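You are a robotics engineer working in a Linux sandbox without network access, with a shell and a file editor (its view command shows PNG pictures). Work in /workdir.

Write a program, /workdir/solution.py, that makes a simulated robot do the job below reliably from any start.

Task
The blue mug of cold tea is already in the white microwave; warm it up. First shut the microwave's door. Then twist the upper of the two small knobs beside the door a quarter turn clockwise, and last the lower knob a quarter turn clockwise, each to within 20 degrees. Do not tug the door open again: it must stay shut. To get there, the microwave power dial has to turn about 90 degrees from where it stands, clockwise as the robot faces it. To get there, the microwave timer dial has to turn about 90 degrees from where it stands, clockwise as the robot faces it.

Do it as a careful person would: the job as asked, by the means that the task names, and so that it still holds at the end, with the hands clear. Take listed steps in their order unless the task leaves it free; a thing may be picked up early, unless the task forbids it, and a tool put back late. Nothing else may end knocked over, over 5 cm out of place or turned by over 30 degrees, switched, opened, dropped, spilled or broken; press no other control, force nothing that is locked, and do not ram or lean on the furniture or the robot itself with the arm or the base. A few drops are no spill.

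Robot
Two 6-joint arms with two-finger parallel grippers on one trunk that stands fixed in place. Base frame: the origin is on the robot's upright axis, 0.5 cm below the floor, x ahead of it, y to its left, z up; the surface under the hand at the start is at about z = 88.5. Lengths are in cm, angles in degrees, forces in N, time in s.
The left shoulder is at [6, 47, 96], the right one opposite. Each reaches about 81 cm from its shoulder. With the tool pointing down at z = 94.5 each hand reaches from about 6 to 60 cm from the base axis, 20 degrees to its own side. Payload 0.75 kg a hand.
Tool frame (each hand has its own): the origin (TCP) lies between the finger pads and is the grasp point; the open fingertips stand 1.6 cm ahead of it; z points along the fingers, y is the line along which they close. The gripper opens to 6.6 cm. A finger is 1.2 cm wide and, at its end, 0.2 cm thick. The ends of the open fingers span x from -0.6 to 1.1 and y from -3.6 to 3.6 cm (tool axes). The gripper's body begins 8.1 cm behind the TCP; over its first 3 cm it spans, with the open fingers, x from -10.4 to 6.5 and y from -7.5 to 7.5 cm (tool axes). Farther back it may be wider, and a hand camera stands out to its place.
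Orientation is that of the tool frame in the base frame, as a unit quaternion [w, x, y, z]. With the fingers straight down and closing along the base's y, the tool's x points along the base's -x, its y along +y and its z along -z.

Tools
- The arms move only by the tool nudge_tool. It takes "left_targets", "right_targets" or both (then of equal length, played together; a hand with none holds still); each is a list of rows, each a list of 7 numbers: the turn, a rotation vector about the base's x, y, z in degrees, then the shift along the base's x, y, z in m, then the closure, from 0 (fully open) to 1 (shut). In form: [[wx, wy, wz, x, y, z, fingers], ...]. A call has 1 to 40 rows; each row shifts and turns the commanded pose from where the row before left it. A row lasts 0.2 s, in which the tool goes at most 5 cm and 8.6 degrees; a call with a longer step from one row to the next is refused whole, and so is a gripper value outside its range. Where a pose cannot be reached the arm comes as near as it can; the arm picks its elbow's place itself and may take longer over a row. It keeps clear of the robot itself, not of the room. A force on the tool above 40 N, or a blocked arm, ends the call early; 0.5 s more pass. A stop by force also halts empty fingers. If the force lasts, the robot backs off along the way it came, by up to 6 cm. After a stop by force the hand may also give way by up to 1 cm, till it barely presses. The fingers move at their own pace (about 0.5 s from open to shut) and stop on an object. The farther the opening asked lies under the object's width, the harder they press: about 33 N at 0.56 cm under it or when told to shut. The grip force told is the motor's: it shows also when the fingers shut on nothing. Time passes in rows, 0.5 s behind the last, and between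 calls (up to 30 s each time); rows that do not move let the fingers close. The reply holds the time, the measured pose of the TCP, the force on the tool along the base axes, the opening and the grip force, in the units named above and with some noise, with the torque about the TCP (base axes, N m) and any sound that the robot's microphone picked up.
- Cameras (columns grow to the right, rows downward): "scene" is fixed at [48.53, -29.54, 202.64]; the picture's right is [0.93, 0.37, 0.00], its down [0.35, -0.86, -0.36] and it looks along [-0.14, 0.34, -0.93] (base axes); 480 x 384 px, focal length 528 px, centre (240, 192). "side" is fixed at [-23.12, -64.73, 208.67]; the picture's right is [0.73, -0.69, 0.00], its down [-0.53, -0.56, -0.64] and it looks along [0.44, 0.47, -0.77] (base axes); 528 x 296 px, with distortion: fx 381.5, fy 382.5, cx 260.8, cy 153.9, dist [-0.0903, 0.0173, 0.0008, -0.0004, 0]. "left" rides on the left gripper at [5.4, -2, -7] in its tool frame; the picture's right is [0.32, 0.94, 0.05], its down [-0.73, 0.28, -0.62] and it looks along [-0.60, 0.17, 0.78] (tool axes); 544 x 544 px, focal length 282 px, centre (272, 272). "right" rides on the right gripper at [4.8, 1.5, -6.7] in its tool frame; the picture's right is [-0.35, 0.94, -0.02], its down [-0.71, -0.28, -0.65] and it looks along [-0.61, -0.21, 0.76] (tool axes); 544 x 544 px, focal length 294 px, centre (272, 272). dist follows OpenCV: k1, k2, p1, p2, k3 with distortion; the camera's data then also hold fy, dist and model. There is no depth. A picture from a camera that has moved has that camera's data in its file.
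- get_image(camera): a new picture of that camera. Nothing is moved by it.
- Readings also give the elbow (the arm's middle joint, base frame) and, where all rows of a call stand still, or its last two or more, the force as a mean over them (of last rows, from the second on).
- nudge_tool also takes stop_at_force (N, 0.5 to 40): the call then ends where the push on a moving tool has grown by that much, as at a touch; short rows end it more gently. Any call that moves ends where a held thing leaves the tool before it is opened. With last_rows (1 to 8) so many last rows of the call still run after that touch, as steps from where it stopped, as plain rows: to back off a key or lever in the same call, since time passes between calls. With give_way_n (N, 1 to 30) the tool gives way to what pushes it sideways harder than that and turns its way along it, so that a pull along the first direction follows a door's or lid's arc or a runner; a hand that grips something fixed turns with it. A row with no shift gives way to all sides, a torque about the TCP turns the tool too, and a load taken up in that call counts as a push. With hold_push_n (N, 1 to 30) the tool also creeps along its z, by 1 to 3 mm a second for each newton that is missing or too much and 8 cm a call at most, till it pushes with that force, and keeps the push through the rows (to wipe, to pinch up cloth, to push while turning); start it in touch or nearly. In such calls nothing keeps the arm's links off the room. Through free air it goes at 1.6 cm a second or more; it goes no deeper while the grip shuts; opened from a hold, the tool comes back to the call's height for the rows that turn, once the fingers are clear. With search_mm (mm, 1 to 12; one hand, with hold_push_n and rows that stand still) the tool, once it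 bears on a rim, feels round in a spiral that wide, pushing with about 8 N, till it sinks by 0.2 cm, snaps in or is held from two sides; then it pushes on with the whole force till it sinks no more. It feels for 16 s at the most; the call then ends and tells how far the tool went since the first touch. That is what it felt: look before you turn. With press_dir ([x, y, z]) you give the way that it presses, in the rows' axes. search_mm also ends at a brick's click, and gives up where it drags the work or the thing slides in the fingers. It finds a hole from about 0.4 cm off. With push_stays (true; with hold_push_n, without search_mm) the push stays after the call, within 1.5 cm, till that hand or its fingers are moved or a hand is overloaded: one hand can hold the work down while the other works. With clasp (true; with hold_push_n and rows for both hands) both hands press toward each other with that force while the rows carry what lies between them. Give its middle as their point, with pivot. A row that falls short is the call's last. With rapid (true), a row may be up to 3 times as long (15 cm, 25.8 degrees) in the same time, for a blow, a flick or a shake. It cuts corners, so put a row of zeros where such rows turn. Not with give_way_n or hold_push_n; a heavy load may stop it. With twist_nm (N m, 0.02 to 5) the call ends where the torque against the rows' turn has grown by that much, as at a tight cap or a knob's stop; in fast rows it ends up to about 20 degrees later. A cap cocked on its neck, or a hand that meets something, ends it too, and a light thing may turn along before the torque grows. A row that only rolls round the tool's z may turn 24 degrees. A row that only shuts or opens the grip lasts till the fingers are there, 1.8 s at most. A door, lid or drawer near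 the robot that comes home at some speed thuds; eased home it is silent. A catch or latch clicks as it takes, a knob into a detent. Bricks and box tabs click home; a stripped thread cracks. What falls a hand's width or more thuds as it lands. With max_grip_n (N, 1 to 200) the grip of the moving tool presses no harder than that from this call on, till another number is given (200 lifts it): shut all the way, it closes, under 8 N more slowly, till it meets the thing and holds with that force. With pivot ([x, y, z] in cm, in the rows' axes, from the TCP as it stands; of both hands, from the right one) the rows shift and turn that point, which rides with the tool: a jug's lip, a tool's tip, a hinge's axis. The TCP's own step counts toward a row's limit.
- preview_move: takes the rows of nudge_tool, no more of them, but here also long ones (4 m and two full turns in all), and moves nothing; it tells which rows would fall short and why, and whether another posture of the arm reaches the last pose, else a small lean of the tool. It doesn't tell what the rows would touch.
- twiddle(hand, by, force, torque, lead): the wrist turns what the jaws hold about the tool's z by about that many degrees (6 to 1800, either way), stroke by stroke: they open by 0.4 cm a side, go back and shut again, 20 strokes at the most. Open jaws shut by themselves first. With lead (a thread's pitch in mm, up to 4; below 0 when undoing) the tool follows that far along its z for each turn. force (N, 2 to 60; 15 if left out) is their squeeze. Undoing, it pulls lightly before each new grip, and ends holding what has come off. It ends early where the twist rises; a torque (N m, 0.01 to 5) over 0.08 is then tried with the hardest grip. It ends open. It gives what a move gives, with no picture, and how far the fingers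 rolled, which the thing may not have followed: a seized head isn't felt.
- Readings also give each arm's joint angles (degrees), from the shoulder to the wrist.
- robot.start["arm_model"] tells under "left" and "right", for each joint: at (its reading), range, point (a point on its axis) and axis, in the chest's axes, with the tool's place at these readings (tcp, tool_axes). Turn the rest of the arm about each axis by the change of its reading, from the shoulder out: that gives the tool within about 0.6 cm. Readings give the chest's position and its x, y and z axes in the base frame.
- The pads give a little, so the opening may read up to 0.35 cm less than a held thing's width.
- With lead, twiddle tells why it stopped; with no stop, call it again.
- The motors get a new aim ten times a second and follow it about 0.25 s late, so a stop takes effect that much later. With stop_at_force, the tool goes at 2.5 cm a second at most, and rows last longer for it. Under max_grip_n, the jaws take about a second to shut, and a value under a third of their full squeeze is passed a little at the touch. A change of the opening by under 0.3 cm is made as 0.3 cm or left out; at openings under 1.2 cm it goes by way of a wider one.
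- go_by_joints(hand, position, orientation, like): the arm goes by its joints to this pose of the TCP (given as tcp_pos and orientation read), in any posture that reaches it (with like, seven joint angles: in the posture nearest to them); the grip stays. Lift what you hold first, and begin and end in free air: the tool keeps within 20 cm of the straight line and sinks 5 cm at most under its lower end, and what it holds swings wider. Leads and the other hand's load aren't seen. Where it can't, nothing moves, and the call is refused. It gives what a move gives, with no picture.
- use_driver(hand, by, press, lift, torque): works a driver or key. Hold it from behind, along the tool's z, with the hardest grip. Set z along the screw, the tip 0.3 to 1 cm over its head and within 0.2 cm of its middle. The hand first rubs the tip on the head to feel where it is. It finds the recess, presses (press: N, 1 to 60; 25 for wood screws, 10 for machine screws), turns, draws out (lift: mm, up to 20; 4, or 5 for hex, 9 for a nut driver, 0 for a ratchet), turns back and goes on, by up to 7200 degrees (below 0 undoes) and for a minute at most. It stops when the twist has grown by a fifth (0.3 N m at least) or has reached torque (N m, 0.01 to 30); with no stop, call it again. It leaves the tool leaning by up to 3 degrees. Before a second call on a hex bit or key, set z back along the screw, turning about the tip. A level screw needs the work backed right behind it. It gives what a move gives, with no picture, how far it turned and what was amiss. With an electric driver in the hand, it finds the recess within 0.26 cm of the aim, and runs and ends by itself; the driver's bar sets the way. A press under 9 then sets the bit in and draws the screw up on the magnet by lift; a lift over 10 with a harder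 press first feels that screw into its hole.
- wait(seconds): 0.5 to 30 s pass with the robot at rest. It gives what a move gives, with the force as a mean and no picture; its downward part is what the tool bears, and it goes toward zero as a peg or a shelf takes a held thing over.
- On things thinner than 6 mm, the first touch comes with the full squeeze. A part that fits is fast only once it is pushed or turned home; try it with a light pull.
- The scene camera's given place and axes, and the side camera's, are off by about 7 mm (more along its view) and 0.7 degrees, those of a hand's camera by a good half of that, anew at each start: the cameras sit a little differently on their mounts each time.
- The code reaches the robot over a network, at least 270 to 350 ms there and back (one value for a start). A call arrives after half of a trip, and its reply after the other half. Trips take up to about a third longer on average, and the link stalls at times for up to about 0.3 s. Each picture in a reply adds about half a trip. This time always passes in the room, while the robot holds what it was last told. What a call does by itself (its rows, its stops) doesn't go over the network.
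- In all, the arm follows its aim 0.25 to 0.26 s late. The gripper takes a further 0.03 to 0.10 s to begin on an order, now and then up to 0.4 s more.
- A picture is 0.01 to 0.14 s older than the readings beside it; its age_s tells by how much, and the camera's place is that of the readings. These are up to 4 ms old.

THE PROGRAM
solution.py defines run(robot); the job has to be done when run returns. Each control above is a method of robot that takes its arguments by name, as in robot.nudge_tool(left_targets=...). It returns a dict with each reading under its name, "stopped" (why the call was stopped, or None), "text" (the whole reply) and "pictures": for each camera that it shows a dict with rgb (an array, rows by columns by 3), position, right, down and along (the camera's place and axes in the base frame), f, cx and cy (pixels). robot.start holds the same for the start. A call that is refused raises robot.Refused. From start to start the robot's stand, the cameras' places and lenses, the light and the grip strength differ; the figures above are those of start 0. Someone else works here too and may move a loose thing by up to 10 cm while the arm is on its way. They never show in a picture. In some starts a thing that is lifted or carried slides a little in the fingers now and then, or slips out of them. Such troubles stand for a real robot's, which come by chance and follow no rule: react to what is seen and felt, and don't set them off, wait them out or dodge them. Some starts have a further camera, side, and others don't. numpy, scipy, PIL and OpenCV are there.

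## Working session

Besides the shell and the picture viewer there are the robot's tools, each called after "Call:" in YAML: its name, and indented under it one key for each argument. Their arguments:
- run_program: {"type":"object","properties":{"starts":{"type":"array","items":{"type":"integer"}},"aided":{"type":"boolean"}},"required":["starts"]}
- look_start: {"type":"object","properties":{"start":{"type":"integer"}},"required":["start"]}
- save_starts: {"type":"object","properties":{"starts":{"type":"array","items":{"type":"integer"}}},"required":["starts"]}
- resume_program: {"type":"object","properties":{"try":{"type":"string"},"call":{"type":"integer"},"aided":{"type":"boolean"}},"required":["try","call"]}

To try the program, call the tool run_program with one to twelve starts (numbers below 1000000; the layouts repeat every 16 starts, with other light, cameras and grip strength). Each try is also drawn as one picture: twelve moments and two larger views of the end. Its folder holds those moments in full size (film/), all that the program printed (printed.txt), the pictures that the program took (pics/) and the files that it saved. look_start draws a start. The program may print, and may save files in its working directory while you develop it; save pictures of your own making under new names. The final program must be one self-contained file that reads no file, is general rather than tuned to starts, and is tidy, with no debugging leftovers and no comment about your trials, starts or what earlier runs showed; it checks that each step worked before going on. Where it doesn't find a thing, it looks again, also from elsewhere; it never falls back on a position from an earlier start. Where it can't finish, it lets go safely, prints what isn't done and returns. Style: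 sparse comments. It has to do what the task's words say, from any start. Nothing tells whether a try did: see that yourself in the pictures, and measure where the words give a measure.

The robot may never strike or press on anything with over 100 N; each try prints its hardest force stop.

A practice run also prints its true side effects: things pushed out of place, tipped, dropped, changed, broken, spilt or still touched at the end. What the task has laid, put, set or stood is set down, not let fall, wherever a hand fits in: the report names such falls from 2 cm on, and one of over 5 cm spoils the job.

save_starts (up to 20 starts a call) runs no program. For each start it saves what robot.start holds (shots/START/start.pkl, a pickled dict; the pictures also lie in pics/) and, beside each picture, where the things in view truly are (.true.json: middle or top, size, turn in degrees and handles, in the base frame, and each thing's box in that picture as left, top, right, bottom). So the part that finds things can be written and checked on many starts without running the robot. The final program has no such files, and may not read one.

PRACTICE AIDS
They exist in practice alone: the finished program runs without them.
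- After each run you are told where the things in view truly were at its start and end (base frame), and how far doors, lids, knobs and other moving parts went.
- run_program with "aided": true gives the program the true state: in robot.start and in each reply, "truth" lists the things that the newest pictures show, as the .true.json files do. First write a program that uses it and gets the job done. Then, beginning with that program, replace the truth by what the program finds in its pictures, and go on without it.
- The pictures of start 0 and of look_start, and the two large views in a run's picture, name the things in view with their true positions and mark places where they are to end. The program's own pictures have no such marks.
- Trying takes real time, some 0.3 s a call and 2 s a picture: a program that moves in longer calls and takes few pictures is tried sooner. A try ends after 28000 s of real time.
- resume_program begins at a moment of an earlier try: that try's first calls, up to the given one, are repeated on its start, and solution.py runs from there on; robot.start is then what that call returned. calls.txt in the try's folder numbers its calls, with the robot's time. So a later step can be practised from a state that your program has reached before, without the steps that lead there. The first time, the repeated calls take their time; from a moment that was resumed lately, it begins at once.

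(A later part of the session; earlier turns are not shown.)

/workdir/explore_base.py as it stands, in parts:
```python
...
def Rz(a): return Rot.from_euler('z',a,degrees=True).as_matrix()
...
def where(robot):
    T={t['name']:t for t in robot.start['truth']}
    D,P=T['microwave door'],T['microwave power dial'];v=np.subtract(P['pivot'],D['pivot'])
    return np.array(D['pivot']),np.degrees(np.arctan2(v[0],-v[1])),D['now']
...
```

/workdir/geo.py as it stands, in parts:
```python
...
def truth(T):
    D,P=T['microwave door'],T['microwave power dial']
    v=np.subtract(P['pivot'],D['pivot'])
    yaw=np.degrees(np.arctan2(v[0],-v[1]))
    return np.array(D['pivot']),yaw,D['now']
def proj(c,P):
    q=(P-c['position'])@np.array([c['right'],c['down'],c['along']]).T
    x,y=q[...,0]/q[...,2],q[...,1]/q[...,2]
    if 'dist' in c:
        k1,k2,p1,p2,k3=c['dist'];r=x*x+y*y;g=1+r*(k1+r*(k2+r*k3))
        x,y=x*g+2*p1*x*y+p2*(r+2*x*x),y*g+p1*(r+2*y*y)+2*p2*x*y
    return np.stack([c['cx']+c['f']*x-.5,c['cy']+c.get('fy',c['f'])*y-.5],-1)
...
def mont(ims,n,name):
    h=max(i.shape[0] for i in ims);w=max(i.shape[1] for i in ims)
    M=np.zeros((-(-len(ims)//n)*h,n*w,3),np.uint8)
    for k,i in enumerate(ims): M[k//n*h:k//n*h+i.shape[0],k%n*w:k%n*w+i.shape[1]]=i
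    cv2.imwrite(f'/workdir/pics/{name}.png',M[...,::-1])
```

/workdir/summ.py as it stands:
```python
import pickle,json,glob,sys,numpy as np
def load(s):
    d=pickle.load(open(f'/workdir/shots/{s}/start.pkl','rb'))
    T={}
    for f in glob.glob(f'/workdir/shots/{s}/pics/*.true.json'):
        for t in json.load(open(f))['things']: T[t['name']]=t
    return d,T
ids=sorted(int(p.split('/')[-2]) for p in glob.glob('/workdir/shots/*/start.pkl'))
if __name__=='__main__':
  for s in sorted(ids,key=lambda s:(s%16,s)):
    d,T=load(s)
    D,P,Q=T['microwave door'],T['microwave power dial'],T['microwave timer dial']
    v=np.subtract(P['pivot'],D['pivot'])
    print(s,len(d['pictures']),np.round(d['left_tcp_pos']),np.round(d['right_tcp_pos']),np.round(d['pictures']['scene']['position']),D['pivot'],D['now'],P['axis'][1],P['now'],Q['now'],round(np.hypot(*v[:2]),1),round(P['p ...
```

View /workdir/pics/a.png

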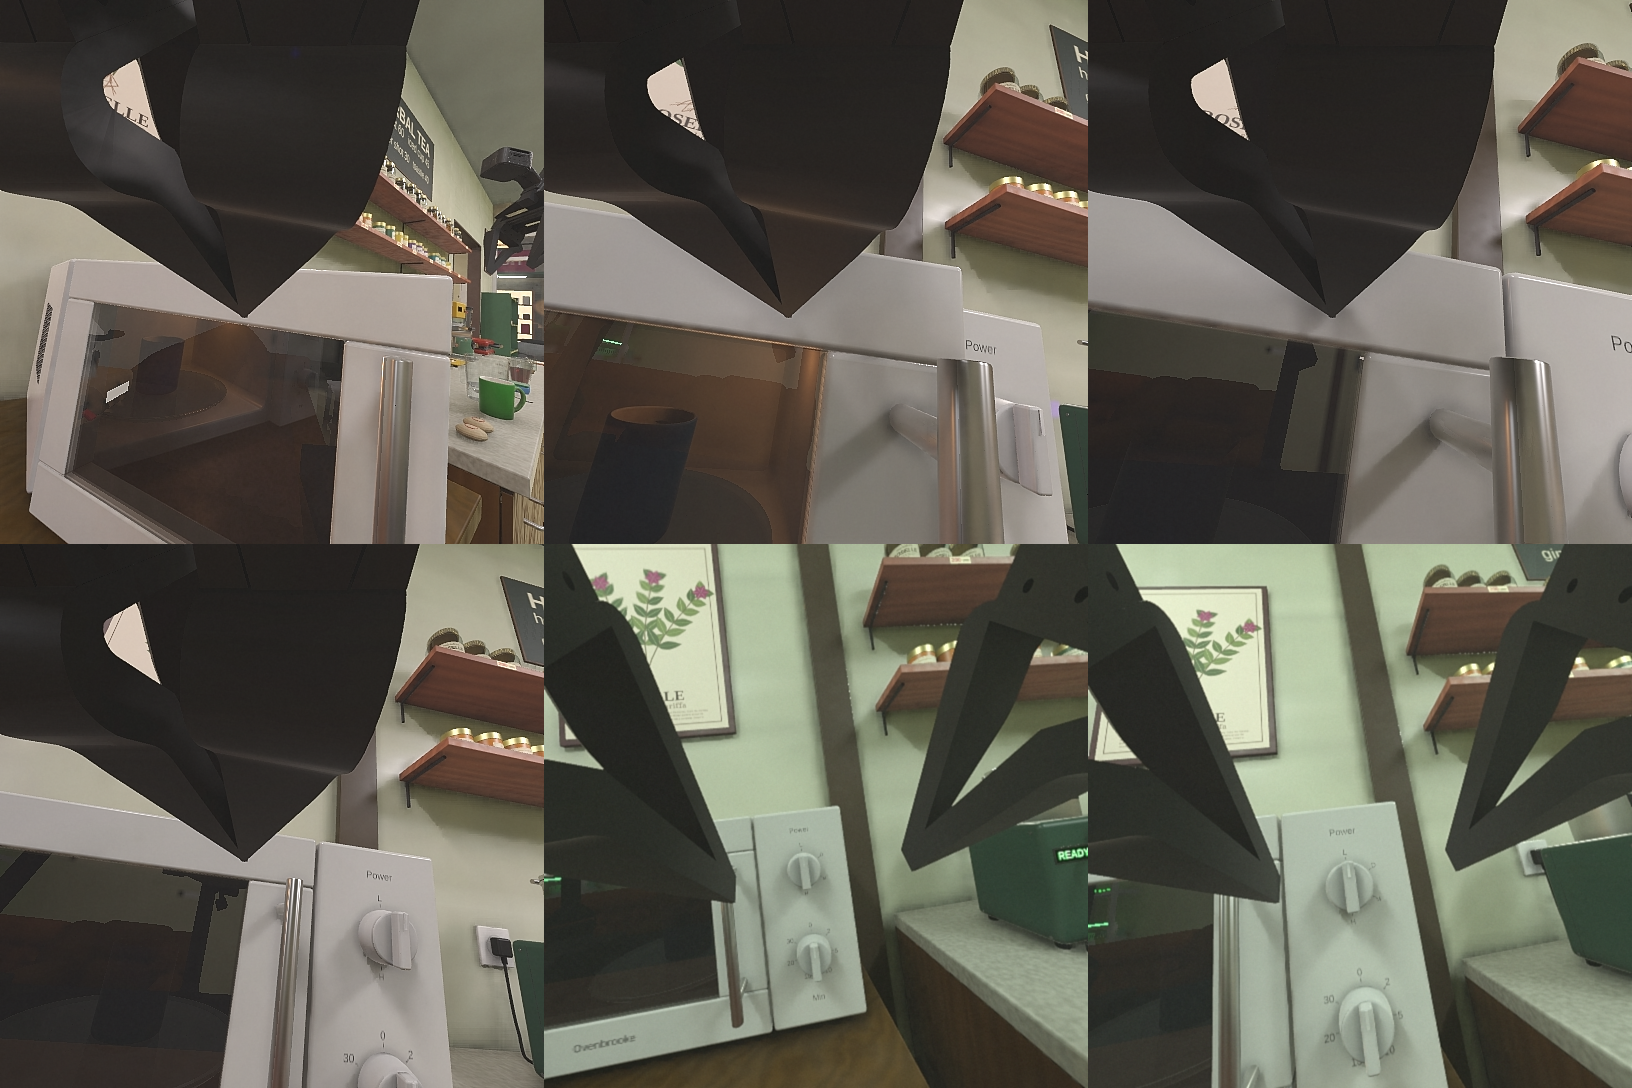

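```bash
cd /workdir; cat > vis.py <<'E'
"""Shuts the microwave's door, then gives each of its two knobs a quarter turn. Units: cm, degrees, N."""
from dataclasses import dataclass, replace
from itertools import product

import cv2
import numpy as np
from scipy.spatial.transform import Rotation

# The microwave's shape. Origin on the hinge, x into the oven, y to the left, z up.
BOTTOM, TOP = -11.9, 13.1
BODY = ((2.8, 35.0), (-45.6, 0.2), (BOTTOM, TOP))
PANEL = ((0.0, 2.8), (-45.6, -34.7), (BOTTOM, TOP))
DOOR = ((0.0, 2.8), (-34.4, 0.0), (BOTTOM, TOP))
WINDOW = ((-29.0, -4.5), (-7.2, 8.9))
HANDLE = ((-4.7, 0.0), (-32.7, -30.7), (-8.8, 10.0))
KNOBS = ((0.0, -40.15, 5.95), (0.0, -40.15, -3.75))
DISC_RADIUS, DISC_HEIGHT = 1.9, 1.3
FIN = ((-2.7, -DISC_HEIGHT), (-0.45, 0.45), (-1.8, 1.8))


def turn(vector):
    return Rotation.from_rotvec(vector, degrees=True).as_matrix()


def turn_between(start, end):
    return Rotation.from_matrix(end @ start.T).as_rotvec(degrees=True)


def grid(*ranges):
    return np.array(list(product(*ranges)), float)


# ---------------------------------------------------------------- the model

@dataclass
class Oven:
    origin: np.ndarray
    axes: np.ndarray
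    door: float = 0.0
    knobs: tuple = (0.0, 0.0)

    def frame(self, link):
        if link == "body":
            return self.origin, self.axes
        if link == "door":
            return self.origin, self.axes @ turn([0, 0, -self.door])
        return self.origin + self.axes @ KNOBS[link], self.axes @ turn([self.knobs[link], 0, 0])

    def changed(self, delta, about):
        """delta: shift (3), turn round the point `about` (3), door, knobs (2)."""
        rot = turn(delta[3:6])
        return Oven(about + rot @ (self.origin - about) + delta[:3], rot @ self.axes,
                    self.door + delta[6], tuple(np.add(self.knobs, delta[7:])))

    def edges(self, parts):
        placed = []
        for link, samples in (EDGES[part] for part in parts):
            origin, axes = self.frame(link)
            placed.append(samples @ axes.T + origin)
        return np.concatenate(placed)

    def hides(self, points, eye):
        hidden = np.zeros(len(points), bool)
        for link, solid in SOLIDS:
            origin, axes = self.frame(link)
            hidden |= blocks(solid, (points - origin) @ axes, (eye - origin) @ axes)
        return hidden


def line(a, b, spacing):
    """Edge samples: pairs of a point and a near neighbour along the edge."""
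    a, b = np.array(a, float), np.array(b, float)
    length = np.linalg.norm(b - a)
    count = max(2, round(length / spacing))
    points = a + np.outer((np.arange(count) + 0.5) / count, b - a)
    return np.stack([points, points + 0.02 * (b - a) / length], 1)


def box_edges(box, spacing):
    corners = sorted(set(product(*box)))
    return np.concatenate([line(a, b, spacing) for a, b in product(corners, corners)
                           if a < b and np.count_nonzero(np.subtract(a, b)) == 1])


def circle(x, radius, count=36):
    angle = np.linspace(0, 2 * np.pi, count, endpoint=False)[:, None] + [0, 0.01]
    return np.stack([np.full_like(angle, x), radius * np.cos(angle), radius * np.sin(angle)], -1)


def box_solid(box):
    low, high = np.transpose(box)
    return np.vstack([np.eye(3), -np.eye(3)]), np.r_[high, -low]


def disc_solid():
    sides = circle(0, 1)[:, 0]
    return np.vstack([sides, [1, 0, 0], [-1, 0, 0]]), np.r_[[DISC_RADIUS] * len(sides), 0, DISC_HEIGHT]


def blocks(solid, points, eye):
    """Whether a convex solid (normals . p <= limits) lies between each point and the eye."""
    normals, limits = solid
    slope = (eye - points) @ normals.T + 1e-9
    crossing = (limits - 0.03 - points @ normals.T) / slope
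    enters = np.where(slope < 0, crossing, 0).max(1).clip(0)
    return enters < np.where(slope > 0, crossing, 1).min(1)


def build():
  global EDGES, SOLIDS
  EDGES = {
    "body": ("body", box_edges(BODY, 1.5)),
    "panel": ("body", box_edges(PANEL, 0.7)),
    "door": ("door", box_edges(DOOR, 1.0)),
    "window": ("door", np.concatenate([box_edges(((x, x), *WINDOW), 1.0) for x in DOOR[0]])),
    **{("disc", k): (k, np.concatenate([circle(x, DISC_RADIUS) for x in (0, -DISC_HEIGHT)])) for k in (0, 1)},
    **{("fin", k): (k, box_edges(FIN, 0.3)) for k in (0, 1)},
  }
  SOLIDS = [("body", box_solid(BODY)), ("body", box_solid(PANEL)), ("door", box_solid(DOOR)),
          ("door", box_solid(HANDLE)), *((k, solid) for k in (0, 1) for solid in (disc_solid(), box_solid(FIN)))]
build()
CASE = ["body", "panel", ("disc", 0), ("disc", 1)]
LEAF = ["door", "window"]
FINS = [("fin", 0), ("fin", 1)]


# ---------------------------------------------------------------- seeing

class View:
    BINS = 16
    FAINT = 0.012

    def __init__(self, picture):
        self.picture = picture
        self.eye = np.array(picture["position"], float)
        self.axes = np.array([picture["right"], picture["down"], picture["along"]], float)
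        image = cv2.GaussianBlur(np.asarray(picture["rgb"], np.float32), (0, 0), 0.8)
        level = cv2.GaussianBlur(image, (0, 0), 5) + 0.5 * image.mean()
        self.gx, self.gy = (cv2.Scharr(image, -1, dx, 1 - dx) / (32 * level) for dx in (1, 0))
        self.free = np.zeros(image.shape[:2], bool)
        self.free[3:-3, 3:-3] = True
        self.maps = None

    def project(self, points):
        pic = self.picture
        local = (points - self.eye) @ self.axes.T
        depth = np.maximum(local[..., 2], 1e-3)
        x, y = np.clip(local[..., 0] / depth, -1.6, 1.6), np.clip(local[..., 1] / depth, -1.6, 1.6)
        if pic.get("dist") is not None:
            k1, k2, p1, p2, k3 = pic["dist"]
            r = x * x + y * y
            gain = 1 + r * (k1 + r * (k2 + r * k3))
            x, y = (x * gain + 2 * p1 * x * y + p2 * (r + 2 * x * x),
                    y * gain + p1 * (r + 2 * y * y) + 2 * p2 * x * y)
        return np.stack([pic["cx"] + pic["f"] * x, pic["cy"] + pic.get("fy", pic["f"]) * y], -1) - 0.5

    def cells(self, pixels):
        rows, columns = self.free.shape
        index = np.rint(pixels).astype(int)
        return index[..., 1].clip(0, rows - 1), index[..., 0].clip(0, columns - 1)

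    def outline(self, samples):
        """Pixel and unit normal of each edge sample."""
        pixels = self.project(samples)
        along = pixels[:, 1] - pixels[:, 0]
        along /= np.linalg.norm(along, axis=1, keepdims=True) + 1e-12
        return pixels[:, 0], along[:, ::-1] * [1, -1]

    def strength(self, across, along):
        across, along = (across ** 2).mean(-1), (along ** 2).mean(-1)
        return across / (across + 5 * along + self.FAINT ** 2)

    def nearness(self, samples, shifts):
        """For each shift, the summed evidence that the samples lie near edges of their direction."""
        if self.maps is None:
            self.maps = np.array([self.edge_map(np.pi * k / self.BINS) for k in range(self.BINS)])
        normals = self.outline(samples + shifts.mean(0))[1]
        bins = np.rint(np.arctan2(normals[:, 1], normals[:, 0]) / np.pi * self.BINS).astype(int) % self.BINS
        return self.maps[(bins, *self.cells(self.project(samples[:, 0] + shifts[:, None])))].sum(1)

    def edge_map(self, angle):
        c, s = float(np.cos(angle)), float(np.sin(angle))
        v, u = np.mgrid[-7:8, -7:8]
        kernel = np.exp(-((u * c + v * s) / 0.7) ** 2 - ((v * c - u * s) / 5) ** 2)
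        gx, gy = (cv2.filter2D(g, -1, kernel / kernel.sum()) for g in (self.gx, self.gy))
        found = self.strength(gx * c + gy * s, gy * c - gx * s)
        return (cv2.GaussianBlur(cv2.dilate(found, np.ones((3, 3))), (0, 0), 1.5) - 0.2) * self.free

    def match(self, pixels, normals, reach):
        """Offset along each normal to the likeliest edge within reach, and its strength."""
        steps = np.arange(-reach - 0.5, reach + 0.6, 0.5)
        at = (pixels[:, None] + steps[:, None] * normals[:, None]).astype(np.float32)
        gx, gy = (cv2.remap(g, at[..., 0], at[..., 1], cv2.INTER_CUBIC) for g in (self.gx, self.gy))
        nx, ny = normals.T[:, :, None, None]
        across = gx * nx + gy * ny
        size = np.linalg.norm(across, axis=-1)
        before, middle, after = size[:, :-2], size[:, 1:-1], size[:, 2:]
        strength = self.strength(across, gy * nx - gx * ny)[:, 1:-1] * (middle > before) * (middle >= after)
        offset = steps[1:-1] + 0.25 * (before - after) / np.minimum(before + after - 2 * middle, -1e-9)
        best = np.arange(len(pixels)), np.argmax(strength * middle ** 0.3 / (1 + (steps[1:-1] / reach) ** 2), 1)
        return np.where(strength[best] > 0, offset[best], 0), strength[best]

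    def sees(self, oven, samples):
        return self.free[self.cells(self.project(samples[:, 0]))] & ~oven.hides(samples[:, 0], self.eye)

    def support(self, oven, parts, reach=1.5):
        """The edge strength found at each sample of these parts that is in sight."""
        samples = oven.edges(parts)
        samples = samples[self.sees(oven, samples)]
        return self.match(*self.outline(samples), reach)[1] if len(samples) else np.zeros(1)


def fit_edges(view, place, usable, spread, reaches):
    """The parameters, expected within `spread` of zero, for which place() lies on the picture's edges."""
    spread = np.array(spread, float)
    free = np.flatnonzero(spread)
    delta = np.zeros(len(spread))
    for reach in reaches:
        keep = usable(delta)
        if keep.sum() < 8:
            break
        pixels, normals = view.outline(place(delta)[keep])
        offset, strength = view.match(pixels, normals, reach)
        slopes = np.stack([((view.project(place(delta + 0.01 * step)[keep, 0]) - pixels) * normals).sum(1) / 0.01
                           for step in np.eye(len(delta))[free]], 1)
        prior = np.diag(4 / spread[free] ** 2)
        move = np.zeros(len(free))
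        for scale in (1, 0.6, 0.4, 0.3, 0.3):
            weighted = slopes.T * strength / (1 + ((offset - slopes @ move) / (scale * reach)) ** 2)
            move = np.linalg.solve(weighted @ slopes + prior, weighted @ offset - prior @ delta[free])
        delta[free] += move
    return delta


def refine(view, oven, parts, spread, about, reaches=(5, 4, 3, 2, 2)):
    def usable(delta):
        trial = oven.changed(delta, about)
        return view.sees(trial, trial.edges(parts))

    delta = fit_edges(view, lambda d: oven.changed(d, about).edges(parts), usable, spread, reaches)
    return oven.changed(delta, about)


def best_shift(view, oven, parts, shifts):
    samples = oven.edges(parts)
    scores = view.nearness(samples[~oven.hides(samples[:, 0], view.eye)], shifts)
    return scores.max(), replace(oven, origin=oven.origin + shifts[scores.argmax()])


def leading(scored, count, apart):
    chosen = []
    for _, oven in sorted(scored, key=lambda pair: -pair[0]):
        if all(np.linalg.norm(oven.origin - other.origin) > apart for other in chosen):
            chosen.append(oven)
        if len(chosen) == count:
            break
    return chosen


def find_oven(view):
    """Searches the space within the arms' reach for the microwave, standing on the work surface."""
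    block = grid(np.arange(-5, 5), np.arange(-5, 5), [0])
    cases = [best_shift(view, Oven(origin, turn([0, 0, yaw]), 90), CASE, block)
             for origin in grid(range(45, 80, 10), range(15, 60, 10), [88.5 + 14.2]) for yaw in range(-20, 21, 2)]
    near = grid([-1, 0, 1], [-1, 0, 1], [0])
    fits = []
    for case in leading(cases, 10, 2.5):
        oven, = leading([best_shift(view, replace(case, door=angle), CASE + LEAF, near)
                         for angle in range(0, 107, 2)], 1, 0)
        oven = refine(view, oven, CASE + LEAF, [5, 5, 1, 0, 0, 5, 5, 0, 0], oven.origin)
        fits.append(((view.support(oven, CASE + LEAF) - 0.25).sum(), oven))
    return fits
E
cat > tools.py <<'E'
from geo import *
import vis as V
def draw(view,oven,parts,k=1,extra=None,flip=False):
    im=cv2.resize(np.ascontiguousarray(view.picture['rgb']),None,fx=k,fy=k,interpolation=cv2.INTER_CUBIC)
    S=oven.edges(parts);S=S[view.sees(oven,S)] if len(S) else S
    if extra is not None: S=np.concatenate([S,extra])
    px,n=view.outline(S);o,w=view.match(px,n,1.5)
    for p,a in zip(px,w):
        cv2.circle(im,tuple(np.rint(((p+.5)*k-.5)*16).astype(int)),14,(0,200,0) if a>.4 else (255,0,0),-1,cv2.LINE_AA,4)
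    return im[::-1,::-1] if flip else im
def yawof(o): return np.degrees(np.arctan2(o.axes[1,0],o.axes[0,0]))
E
cat > t_scene.py <<'E'
from tools import *
import time
cam=sys.argv[1];ims=[];out={}
for s in ids:
    d,T=load(s);o,yaw,th=truth(T);t=time.time()
    v=V.View(d['pictures'][cam]);F=sorted(V.find_oven(v),key=lambda p:-p[0]);sc,b=F[0]
    other=[f for f,x in F if np.linalg.norm(x.origin-b.origin)>2 or abs(x.door-b.door)>4]
    print(s,(b.origin-o).round(1),round(yawof(b)-yaw,1),round(b.door-th,1),'score',round(sc),np.round(other[:1]),'case %.2f leaf %.2f'%(v.support(b,V.CASE).mean(),v.support(b,V.LEAF).mean()),round(time.time()-t,1))
    ims.append(draw(v,b,V.CASE+V.LEAF));out[s]=b
mont(ims[:12],4,'a');pickle.dump(out,open(f'fit_{cam}.pkl','wb'))
E
python3 t_scene.py scene
```

```text
0 [-0.1  0.3  0.7] -0.0 -0.5 score 289 [183.] case 0.67 leaf 0.85 2.7
1 [0.4 0.5 1.5] 0.1 -0.7 score 288 [153.] case 0.63 leaf 0.85 2.6
2 [1.2 1.8 0.1] -0.2 -0.7 score 339 [153.] case 0.67 leaf 0.92 2.6
3 [-1.6  0.6  0. ] 0.4 -0.2 score 335 [174.] case 0.74 leaf 0.91 2.5
4 [0.4 0.5 1.3] -0.7 -0.3 score 276 [157.] case 0.69 leaf 0.79 2.5
5 [-0.7 -0.1 -0.3] 0.1 -0.3 score 282 [161.] case 0.67 leaf 0.85 2.3
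6 [ 0.2 -0.7  0.4] 0.4 0.2 score 217 [120.] case 0.69 leaf 0.78 2.4
7 [ 0.3 -0.5  1.4] 0.8 -0.6 score 257 [166.] case 0.65 leaf 0.76 2.4
8 [-1.5  1.1 -0.1] -0.1 0.3 score 257 [131.] case 0.60 leaf 0.78 2.5
9 [-0.4  1.4  1.4] 0.5 -0.4 score 290 [123.] case 0.72 leaf 0.79 2.5
10 [ 0.5  1.2 -0.3] -0.4 -0.3 score 284 [170.] case 0.66 leaf 0.87 2.3
11 [ 0.9 -0.4  0.5] -0.5 -0.9 score 194 [102.] case 0.62 leaf 0.78 2.4
12 [-0.3  0.   0.9] -0.4 -0.2 score 214 [145.] case 0.64 leaf 0.80 2.3
13 [0.4 0.5 0.6] -0.6 -0.3 score 340 [146.] case 0.68 leaf 0.92 2.5
14 [-0.1  0.5  0.2] -0.9 -0.8 score 191 [131.] case 0.62 leaf 0.91 2.5
15 [-1.1  0.9  0.4] 0.4 -0.1 score 300 [215.] case 0.69 leaf 0.90 2.7
16 [ 1.3 -1.4  1.6] -1.4 0.2 score 263 [127.] case 0.68 leaf 0.84 2.7
17 [-1.4  0.7 -0.7] 0.3 -0.1 score 301 [160.] case 0.70 leaf 0.90 2.5
18 [ 1.1  0.3 -0.6] 0.3 -1.0 score 286 [170.] case 0.66 leaf 0.74 2.7
19 [-1.1 -0.7 -0.3] -0.9 -0.1 score 336 [219.] case 0.72 leaf 0.87 2.5
20 [0.  0.3 1.3] -0.5 -0.2 score 254 [143.] case 0.65 leaf 0.90 2.6
21 [0.6 0.3 0.9] -0.5 -0.5 score 296 [207.] case 0.69 leaf 0.85 2.6
22 [-1.   0.2  0.2] -0.5 -0.6 score 246 [177.] case 0.71 leaf 0.91 2.5
23 [-0.5 -0.6  1.5] -0.2 -0.4 score 270 [152.] case 0.63 leaf 0.73 2.6
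24 [-1.8  0.7  0.1] 0.2 -80.5 score 125 [89.] case 0.66 leaf 0.26 2.5
25 [0.8 1.4 0.6] -0.3 -0.9 score 347 [198.] case 0.75 leaf 0.89 2.6
26 [-1.4 -0.4 -0.1] -0.3 -0.5 score 315 [225.] case 0.71 leaf 0.84 2.6
27 [-0.3  1.1 -0.5] -0.3 -0.2 score 305 [200.] case 0.71 leaf 0.90 2.6
28 [-0.6 -0.6  0.2] -0.1 -0.3 score 302 [153.] case 0.69 leaf 0.85 2.7
29 [-1.4  0.2  0.7] 0.1 -0.5 score 331 [200.] case 0.66 leaf 0.90 2.6
30 [-0.  -0.5  0.7] -0.3 0.3 score 366 [166.] case 0.77 leaf 0.90 2.6
31 [-0.7 -0.2 -1.3] -0.2 -0.4 score 298 [160.] case 0.67 leaf 0.89 2.6
32 [ 0.9 -0.4  1.2] -0.7 -0.5 score 315 [129.] case 0.66 leaf 0.92 2.7
48 [ 1.1 -0.1  0.1] -0.5 -0.8 score 262 [162.] case 0.67 leaf 0.88 2.5
1000 [ 1.3 -0.1  0. ] -0.8 -13.7 score 114 [104.] case 0.62 leaf 0.37 2.6
54321 [-0.5  1.  -0.8] -0.5 -0.1 score 294 [135.] case 0.66 leaf 0.85 2.7
```

```bash
cd /workdir; python3 - <<'E'
from tools import *
F=pickle.load(open('fit_scene.pkl','rb'));ims=[]
for s in (24,1000,3,14):
    d,T=load(s);v=V.View(d['pictures']['scene']);ims.append(draw(v,F[s],V.CASE+V.LEAF,1.6))
mont(ims,2,'a')
E
```

```text
(no output)
```

View /workdir/pics/a.png

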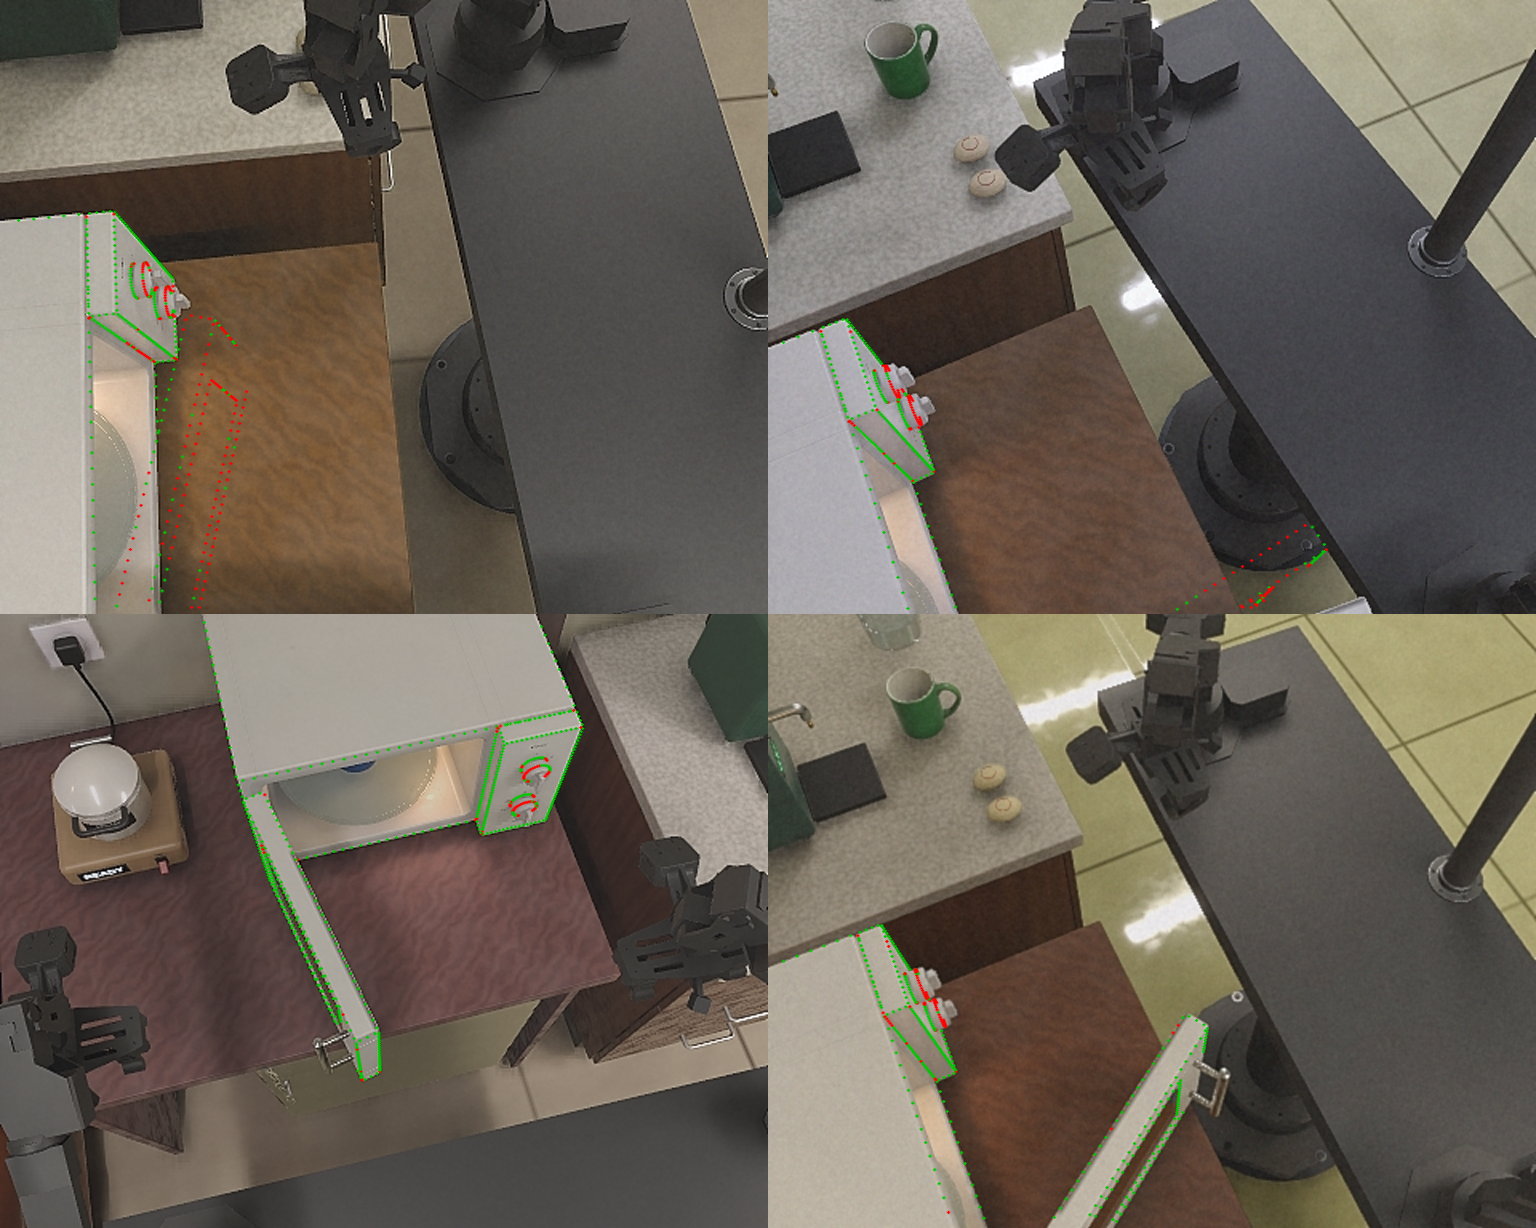

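```bash
cd /workdir; sed -i 's/^DISC_RADIUS, DISC_HEIGHT = .*/DISC_RADIUS, DISC_HEIGHT = 2.0, 2.1/; s/^FIN = .*/FIN = ((-3.4, -DISC_HEIGHT), (-0.5, 0.5), (-1.9, 1.9))/' vis.py
cat >> vis.py <<'E'


def track(view, oven, parts, about, slack):
    """The microwave as a hand's camera sees it, given where it should be to within `slack`."""
    sideways = np.arange(-slack, slack + 0.01, slack / 10)
    shifts = grid(sideways, sideways, np.linspace(-0.6, 0.6, 5) * slack) @ view.axes
    rolled = [oven.changed(np.r_[0, 0, 0, roll * view.axes[2], 0, 0, 0], about) for roll in np.linspace(-1.2, 1.2, 5) * slack]
    fits = []
    for start in leading([best_shift(view, o, parts, part) for o in rolled for part in np.array_split(shifts, 7)], 5, slack / 8):
        fit = refine(view, start, parts, [3, 3, 3, 4, 4, 4, 0, 0, 0], about, (6, 5, 4, 3, 3, 2, 2))
        fits.append(((view.support(fit, parts) - 0.25).sum(), fit))
    return leading(fits, 1, 0)[0]
E
cat > t_hand.py <<'E'
from tools import *
import time
items=[]
def add(run,s,idx=None):
    L=pickle.load(open(f'runs/{run}/log.pkl','rb'));d,T=load(s);o,yaw,th=truth(T);last=None
    for i,r in enumerate(L):
        if 't' in r: last=r
        elif idx is None or i in idx:
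            for c,p in r['pictures'].items():
                if c in('left','right'):
                    dr=[t['now'] for t in r['truth'] if t['name']=='microwave door']
                    if dr: items.append((f'{run}:{i}',p,V.Oven(o,Rz(yaw),dr[0]),np.array(last[c+'_tcp_pos']),last,c))
add('003_start0',0,[4,40,42,44,46,48,56,58,60,62]);add('004_start6',6);add('004_start1',1,range(0,28));add('004_start9',9,range(0,20))
out=[];ims=[]
for n,p,ov,tcp,last,c in items:
    v=V.View(p);g=cv2.GaussianBlur(p['rgb'],(0,0),1).max(2)
    t=time.time();b=V.track(v,ov,V.CASE+V.LEAF,tcp,4)
    print(n,c,(b.axes.T@(tcp-b.origin)-ov.axes.T@(tcp-ov.origin)).round(1),V.turn_between(b.axes,ov.axes).round(1),'%.2f %.2f'%(v.support(b,V.CASE).mean(),v.support(b,V.LEAF).mean()),round(time.time()-t,1))
    out.append((n,p,b,tcp,last,c,ov));ims.append(draw(v,b,V.CASE+V.LEAF+V.FINS,flip=True))
pickle.dump(out,open('fit_hand.pkl','wb'));mont([ims[i] for i in (0,3,5,6,10,13,14,16,19)],3,'a')
E
python3 t_hand.py
```

```text
003_start0:4 right [ 0.3 -0.6  0.2] [1.1 1.8 0.4] 0.63 0.97 1.7
003_start0:40 right [ 0.2 -0.6  0.4] [1.2 2.  0.4] 0.61 0.16 1.4
003_start0:42 right [ 0.3 -0.7  0.1] [ 0.8  1.8 -0.2] 0.74 0.00 1.4
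003_start0:44 right [ 0.3 -0.9  0.3] [ 1.2  2.4 -0. ] 0.70 0.00 1.4
003_start0:46 right [ 0.1 -0.6  0.3] [ 1.5  2.5 -1.6] 0.68 0.00 1.4
003_start0:48 right [ 0.  -0.8 -0.3] [ 0.8  0.1 -1.7] 0.60 0.00 1.4
003_start0:56 right [ 0.2 -1.1 -0.7] [ 2.5 -0.9 -0.9] 0.45 0.00 1.4
003_start0:58 right [ 0.1 -1.2 -0.5] [ 0.5 -0.5 -0.2] 0.46 0.00 1.5
003_start0:60 right [ 0.3 -1.1 -0.3] [ 0.4 -0.6 -1. ] 0.55 0.00 1.4
003_start0:62 right [-0.  -0.5 -0.3] [ 0.8  0.3 -2.1] 0.62 0.00 1.4
004_start6:4 left [-0.3 -0.8  0.2] [ 0.4 -2.9 -1.1] 0.87 0.77 1.4
004_start6:9 left [-0.2  3.9  0.5] [ 0.4 -0.9  0.2] 0.12 0.60 1.4
004_start6:24 left [-1.5 -2.1  0.5] [ 0.3  0.3 -0.8] 0.45 0.57 1.4
004_start6:26 left [-0.7 -1.4  0.3] [ 0.6 -3.1 -1.4] 0.65 0.86 1.4
004_start6:31 right [0.9 0.2 0.5] [-1.6  2.3  1.6] 0.79 0.74 1.4
004_start6:33 right [ 0.7 -0.8 -0.1] [-1.4  0.6  3.8] 0.76 0.62 1.3
004_start6:35 right [ 0.6 -0.9 -0.5] [-2.   0.1  1.8] 0.61 0.42 1.4
004_start6:37 right [ 0.5 -0.8 -0.6] [-1.5 -0.1  0.9] 0.53 0.46 1.4
004_start6:39 right [ 0.7 -0.7 -0.4] [-2.2  1.5 -2.6] 0.58 0.85 1.4
004_start6:41 right [ 0.6 -1.   0. ] [-2.2  1.2  0.4] 0.49 0.35 1.4
004_start1:4 left [0.6 0.4 0.9] [-2.5 -1.4  2.3] 0.75 0.69 1.4
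004_start1:9 left [-3.9 -0.3  4.1] [-4.3  2.7 -0.7] 0.74 0.71 1.3
004_start1:18 left [-3.7 -2.3  3.8] [-4.5  1.8 -1.2] 0.47 0.53 1.4
004_start1:20 left [ 1.9  1.2 -0.3] [-3.9  2.2 -0.9] 0.69 0.61 1.4
004_start1:25 right [-0.7  1.3  0.8] [-0.2 -3.2  1.3] 0.64 0.91 1.4
004_start1:27 right [-0.9  1.6  0.5] [-1.1 -3.   2.1] 0.71 0.86 1.4
004_start9:4 left [ 0.2  0.3 -0.3] [0.4 0.7 0.4] 0.82 0.68 1.3
004_start9:9 left [-4.8 -1.3  3.4] [ 0.6 -0.4  2.2] 0.37 0.60 1.3
004_start9:16 left [-3.4  0.   3.4] [0.  0.2 0.2] 0.43 0.56 1.3
004_start9:18 left [-0.9 -0.1 -0.8] [-0.1 -1.4  4.6] 0.59 0.87 1.3
```

View /workdir/pics/a.png

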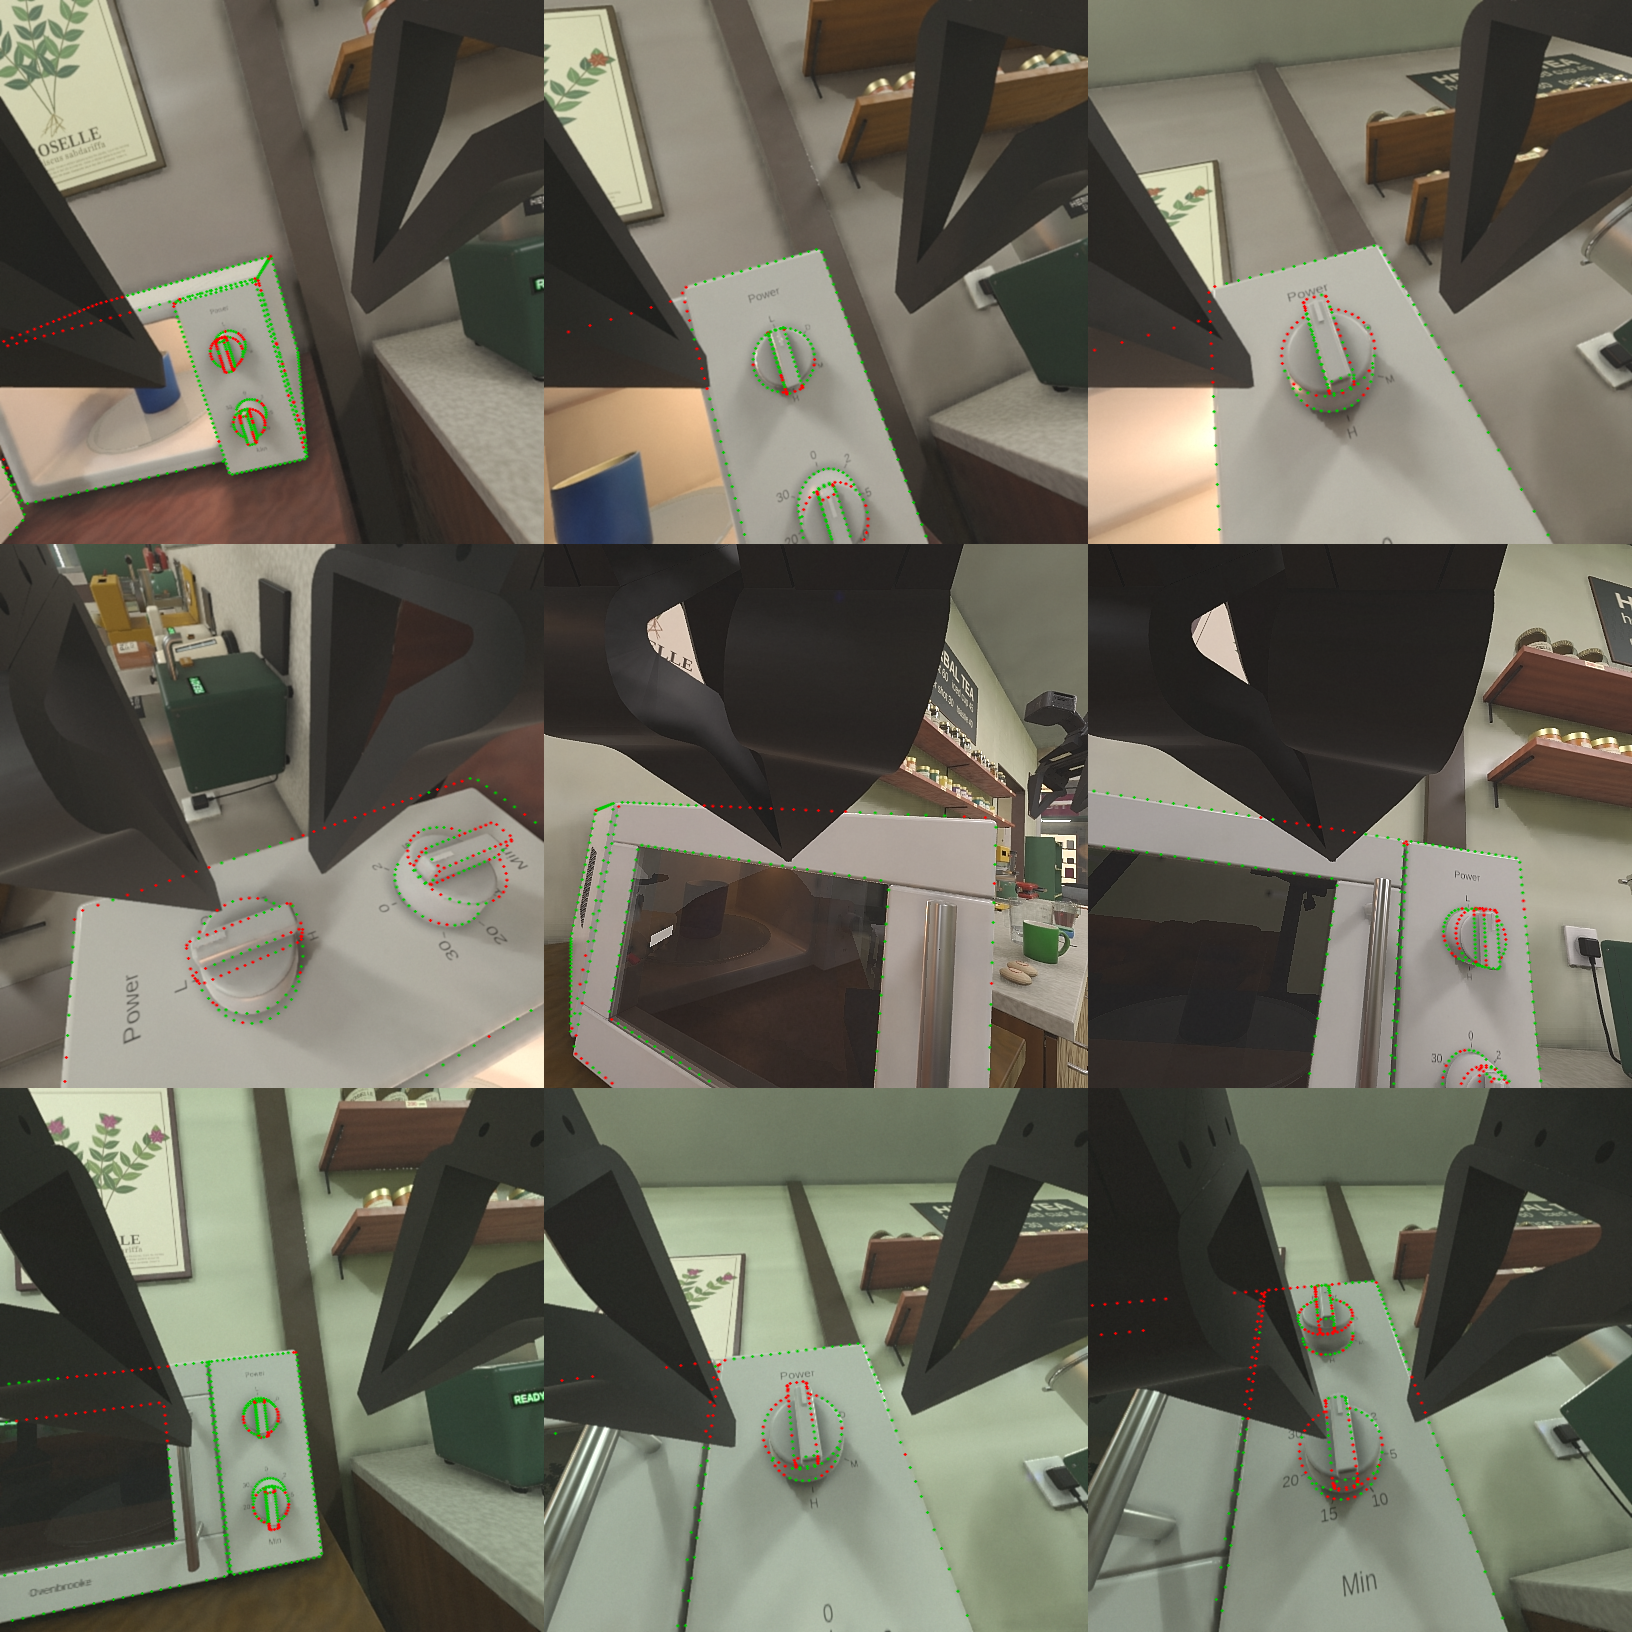

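```bash
cd /workdir; cat > ba.py <<'E'
from tools import *
np.set_printoptions(suppress=True,linewidth=200)
names='bot top bx0 bx1 yr yl pyl dy dbot dtop wy0 wy1 wz0 wz1 r0 r1 h fx fw fl'.split()
x=np.array([-11.9,13.1,2.8,35,-45.6,.2,-34.7,-34.4,-11.9,13.1,-29,-4.5,-7.2,8.9,1.92,1.88,1.9,-3.2,.47,1.8])
def setd(x):
    d=dict(zip(names,x));Z=(d['bot'],d['top'])
    V.BODY=((d['bx0'],d['bx1']),(d['yr'],d['yl']),Z);V.PANEL=((0,d['bx0']),(d['yr'],d['pyl']),Z)
    V.DOOR=((0,2.8),(d['dy'],0),(d['dbot'],d['dtop']));V.WINDOW=((d['wy0'],d['wy1']),(d['wz0'],d['wz1']))
    V.DISC_RADIUS=min(d['r0'],d['r1']);V.DISC_HEIGHT=d['h'];V.FIN=((d['fx'],-d['h']),(-d['fw'],d['fw']),(-d['fl'],d['fl']))
    V.build()
    for k in(0,1): V.EDGES['disc',k]=(k,np.concatenate([V.circle(0,d['r0']),V.circle(-d['h'],d['r1'])]))
ALL=V.CASE+V.LEAF+V.FINS
obs=[]
for n,p,b,tcp,last,c,ov in pickle.load(open('fit_hand.pkl','rb')):
    if c=='left' and (n.split(':')[1]=='9' or n in('004_start6:24','004_start1:18','004_start9:16')): continue
    obs.append([V.View(p),b,tcp,[3,3,3,4,4,4,0,0,0],ALL])
for s,b in pickle.load(open('fit_scene.pkl','rb')).items():
    if s not in(24,1000): obs.append([V.View(load(s)[0]['pictures']['scene']),b,b.origin,[3,3,3,.5,.5,4,3,0,0],['body','panel']+V.LEAF])
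x0=x.copy()
for reach in(5,4,3,3,2.5,2,2,2,2):
    setd(x);H=np.eye(len(x))*30;g=30*(x0-x);st=[]
    for o in obs:
        v,b,tcp,sp,parts=o;b=o[1]=V.refine(v,b,parts,sp,tcp,(reach,reach))
        S=b.edges(parts);k=v.sees(b,S);px,n=v.outline(S[k]);off,w=v.match(px,n,reach);w=w/(1+(off/(.35*reach))**2)
        J=[((v.project(b.changed(.01*e,tcp).edges(parts)[k,0])-px)*n).sum(1)/.01 for e in np.eye(9)[np.flatnonzero(sp)]]
        st.append((k,px,n,off,w,np.array(J).T,[]))
    for j in range(len(x)):
        setd(x+1e-5*np.eye(len(x))[j])
        for o,(k,px,n,off,w,J,G) in zip(obs,st): G.append(((o[0].project(o[1].edges(o[4])[k,0])-px)*n).sum(1)/1e-5)
    for k,px,n,off,w,J,G in st:
        G=np.array(G).T;A=np.linalg.inv(J.T*w@J+np.eye(J.shape[1])*.3);B=G.T*w@J
        H+=G.T*w@G-B@A@B.T;g+=G.T*w@off-B@A@(J.T*w@off)
    x=x+np.linalg.solve(H,g)
print(dict(zip(names,x.round(2).tolist())));setd(x)
mont([draw(obs[i][0],V.refine(obs[i][0],obs[i][1],ALL,obs[i][3],obs[i][2]),ALL,2,flip=True)[400:,200:950] for i in(5,6,12,14,15,17)],3,'a')
E
python3 ba.py
python3 - <<'E'
from tools import *
L=pickle.load(open('runs/003_start0/log.pkl','rb'));p=L[48]['pictures']['right'];r=L[47]
w,x,y,z=r['right_orientation'];R=Rot.from_quat([x,y,z,w]).as_matrix();v=V.View(p)
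e=R.T@(v.eye-r['right_tcp_pos']);A=v.axes@R;print(e)
def ray(u,w): return np.array([(543.5-u-272)/p['f'],(543.5-w-272)/p['f'],1])@A
for sg,pts in((1,[(161,356),(165,387),(1,97)]),(-1,[(351,292),(367,313),(373,56)])):
    for q in pts: d=ray(*q);print(sg,(e+d*(sg*3.3-e[1])/d[1]).round(2))
n1=np.cross(ray(165,387),ray(1,387));n2=np.cross(ray(367,313),ray(543,189));m=np.array([1,-1,1])
for z in(1.6,0,-2): print(np.linalg.solve([n1,n2*m,[0,0,1]],[n1@e,n2@e,z]).round(2))
E
```

```text
[ 4.86953103  1.56252047 -6.71452137]
1 [0.52 3.3  0.83]
1 [1.41 3.3  0.82]
1 [ 0.02  3.3  -5.44]
-1 [-0.23 -3.3   2.02]
-1 [ 0.81 -3.3   1.93]
-1 [-1.79 -3.3  -4.84]
[0.46 5.05 1.6 ]
[0.81 5.71 0.  ]
[ 1.24  6.53 -2.  ]Traceback (most recent call last):
  File "/workdir/ba.py", line 29, in <module>
    for o,(k,px,n,off,w,J,G) in zip(obs,st): G.append(((o[0].project(o[1].edges(o[4])[k,0])-px)*n).sum(1)/1e-5)
                                                                     ~~~~~~~~~~~~~~~~^^^^^
IndexError: boolean index did not match indexed array along axis 0; size of axis is 1208 but size of corresponding boolean axis is 1204
```

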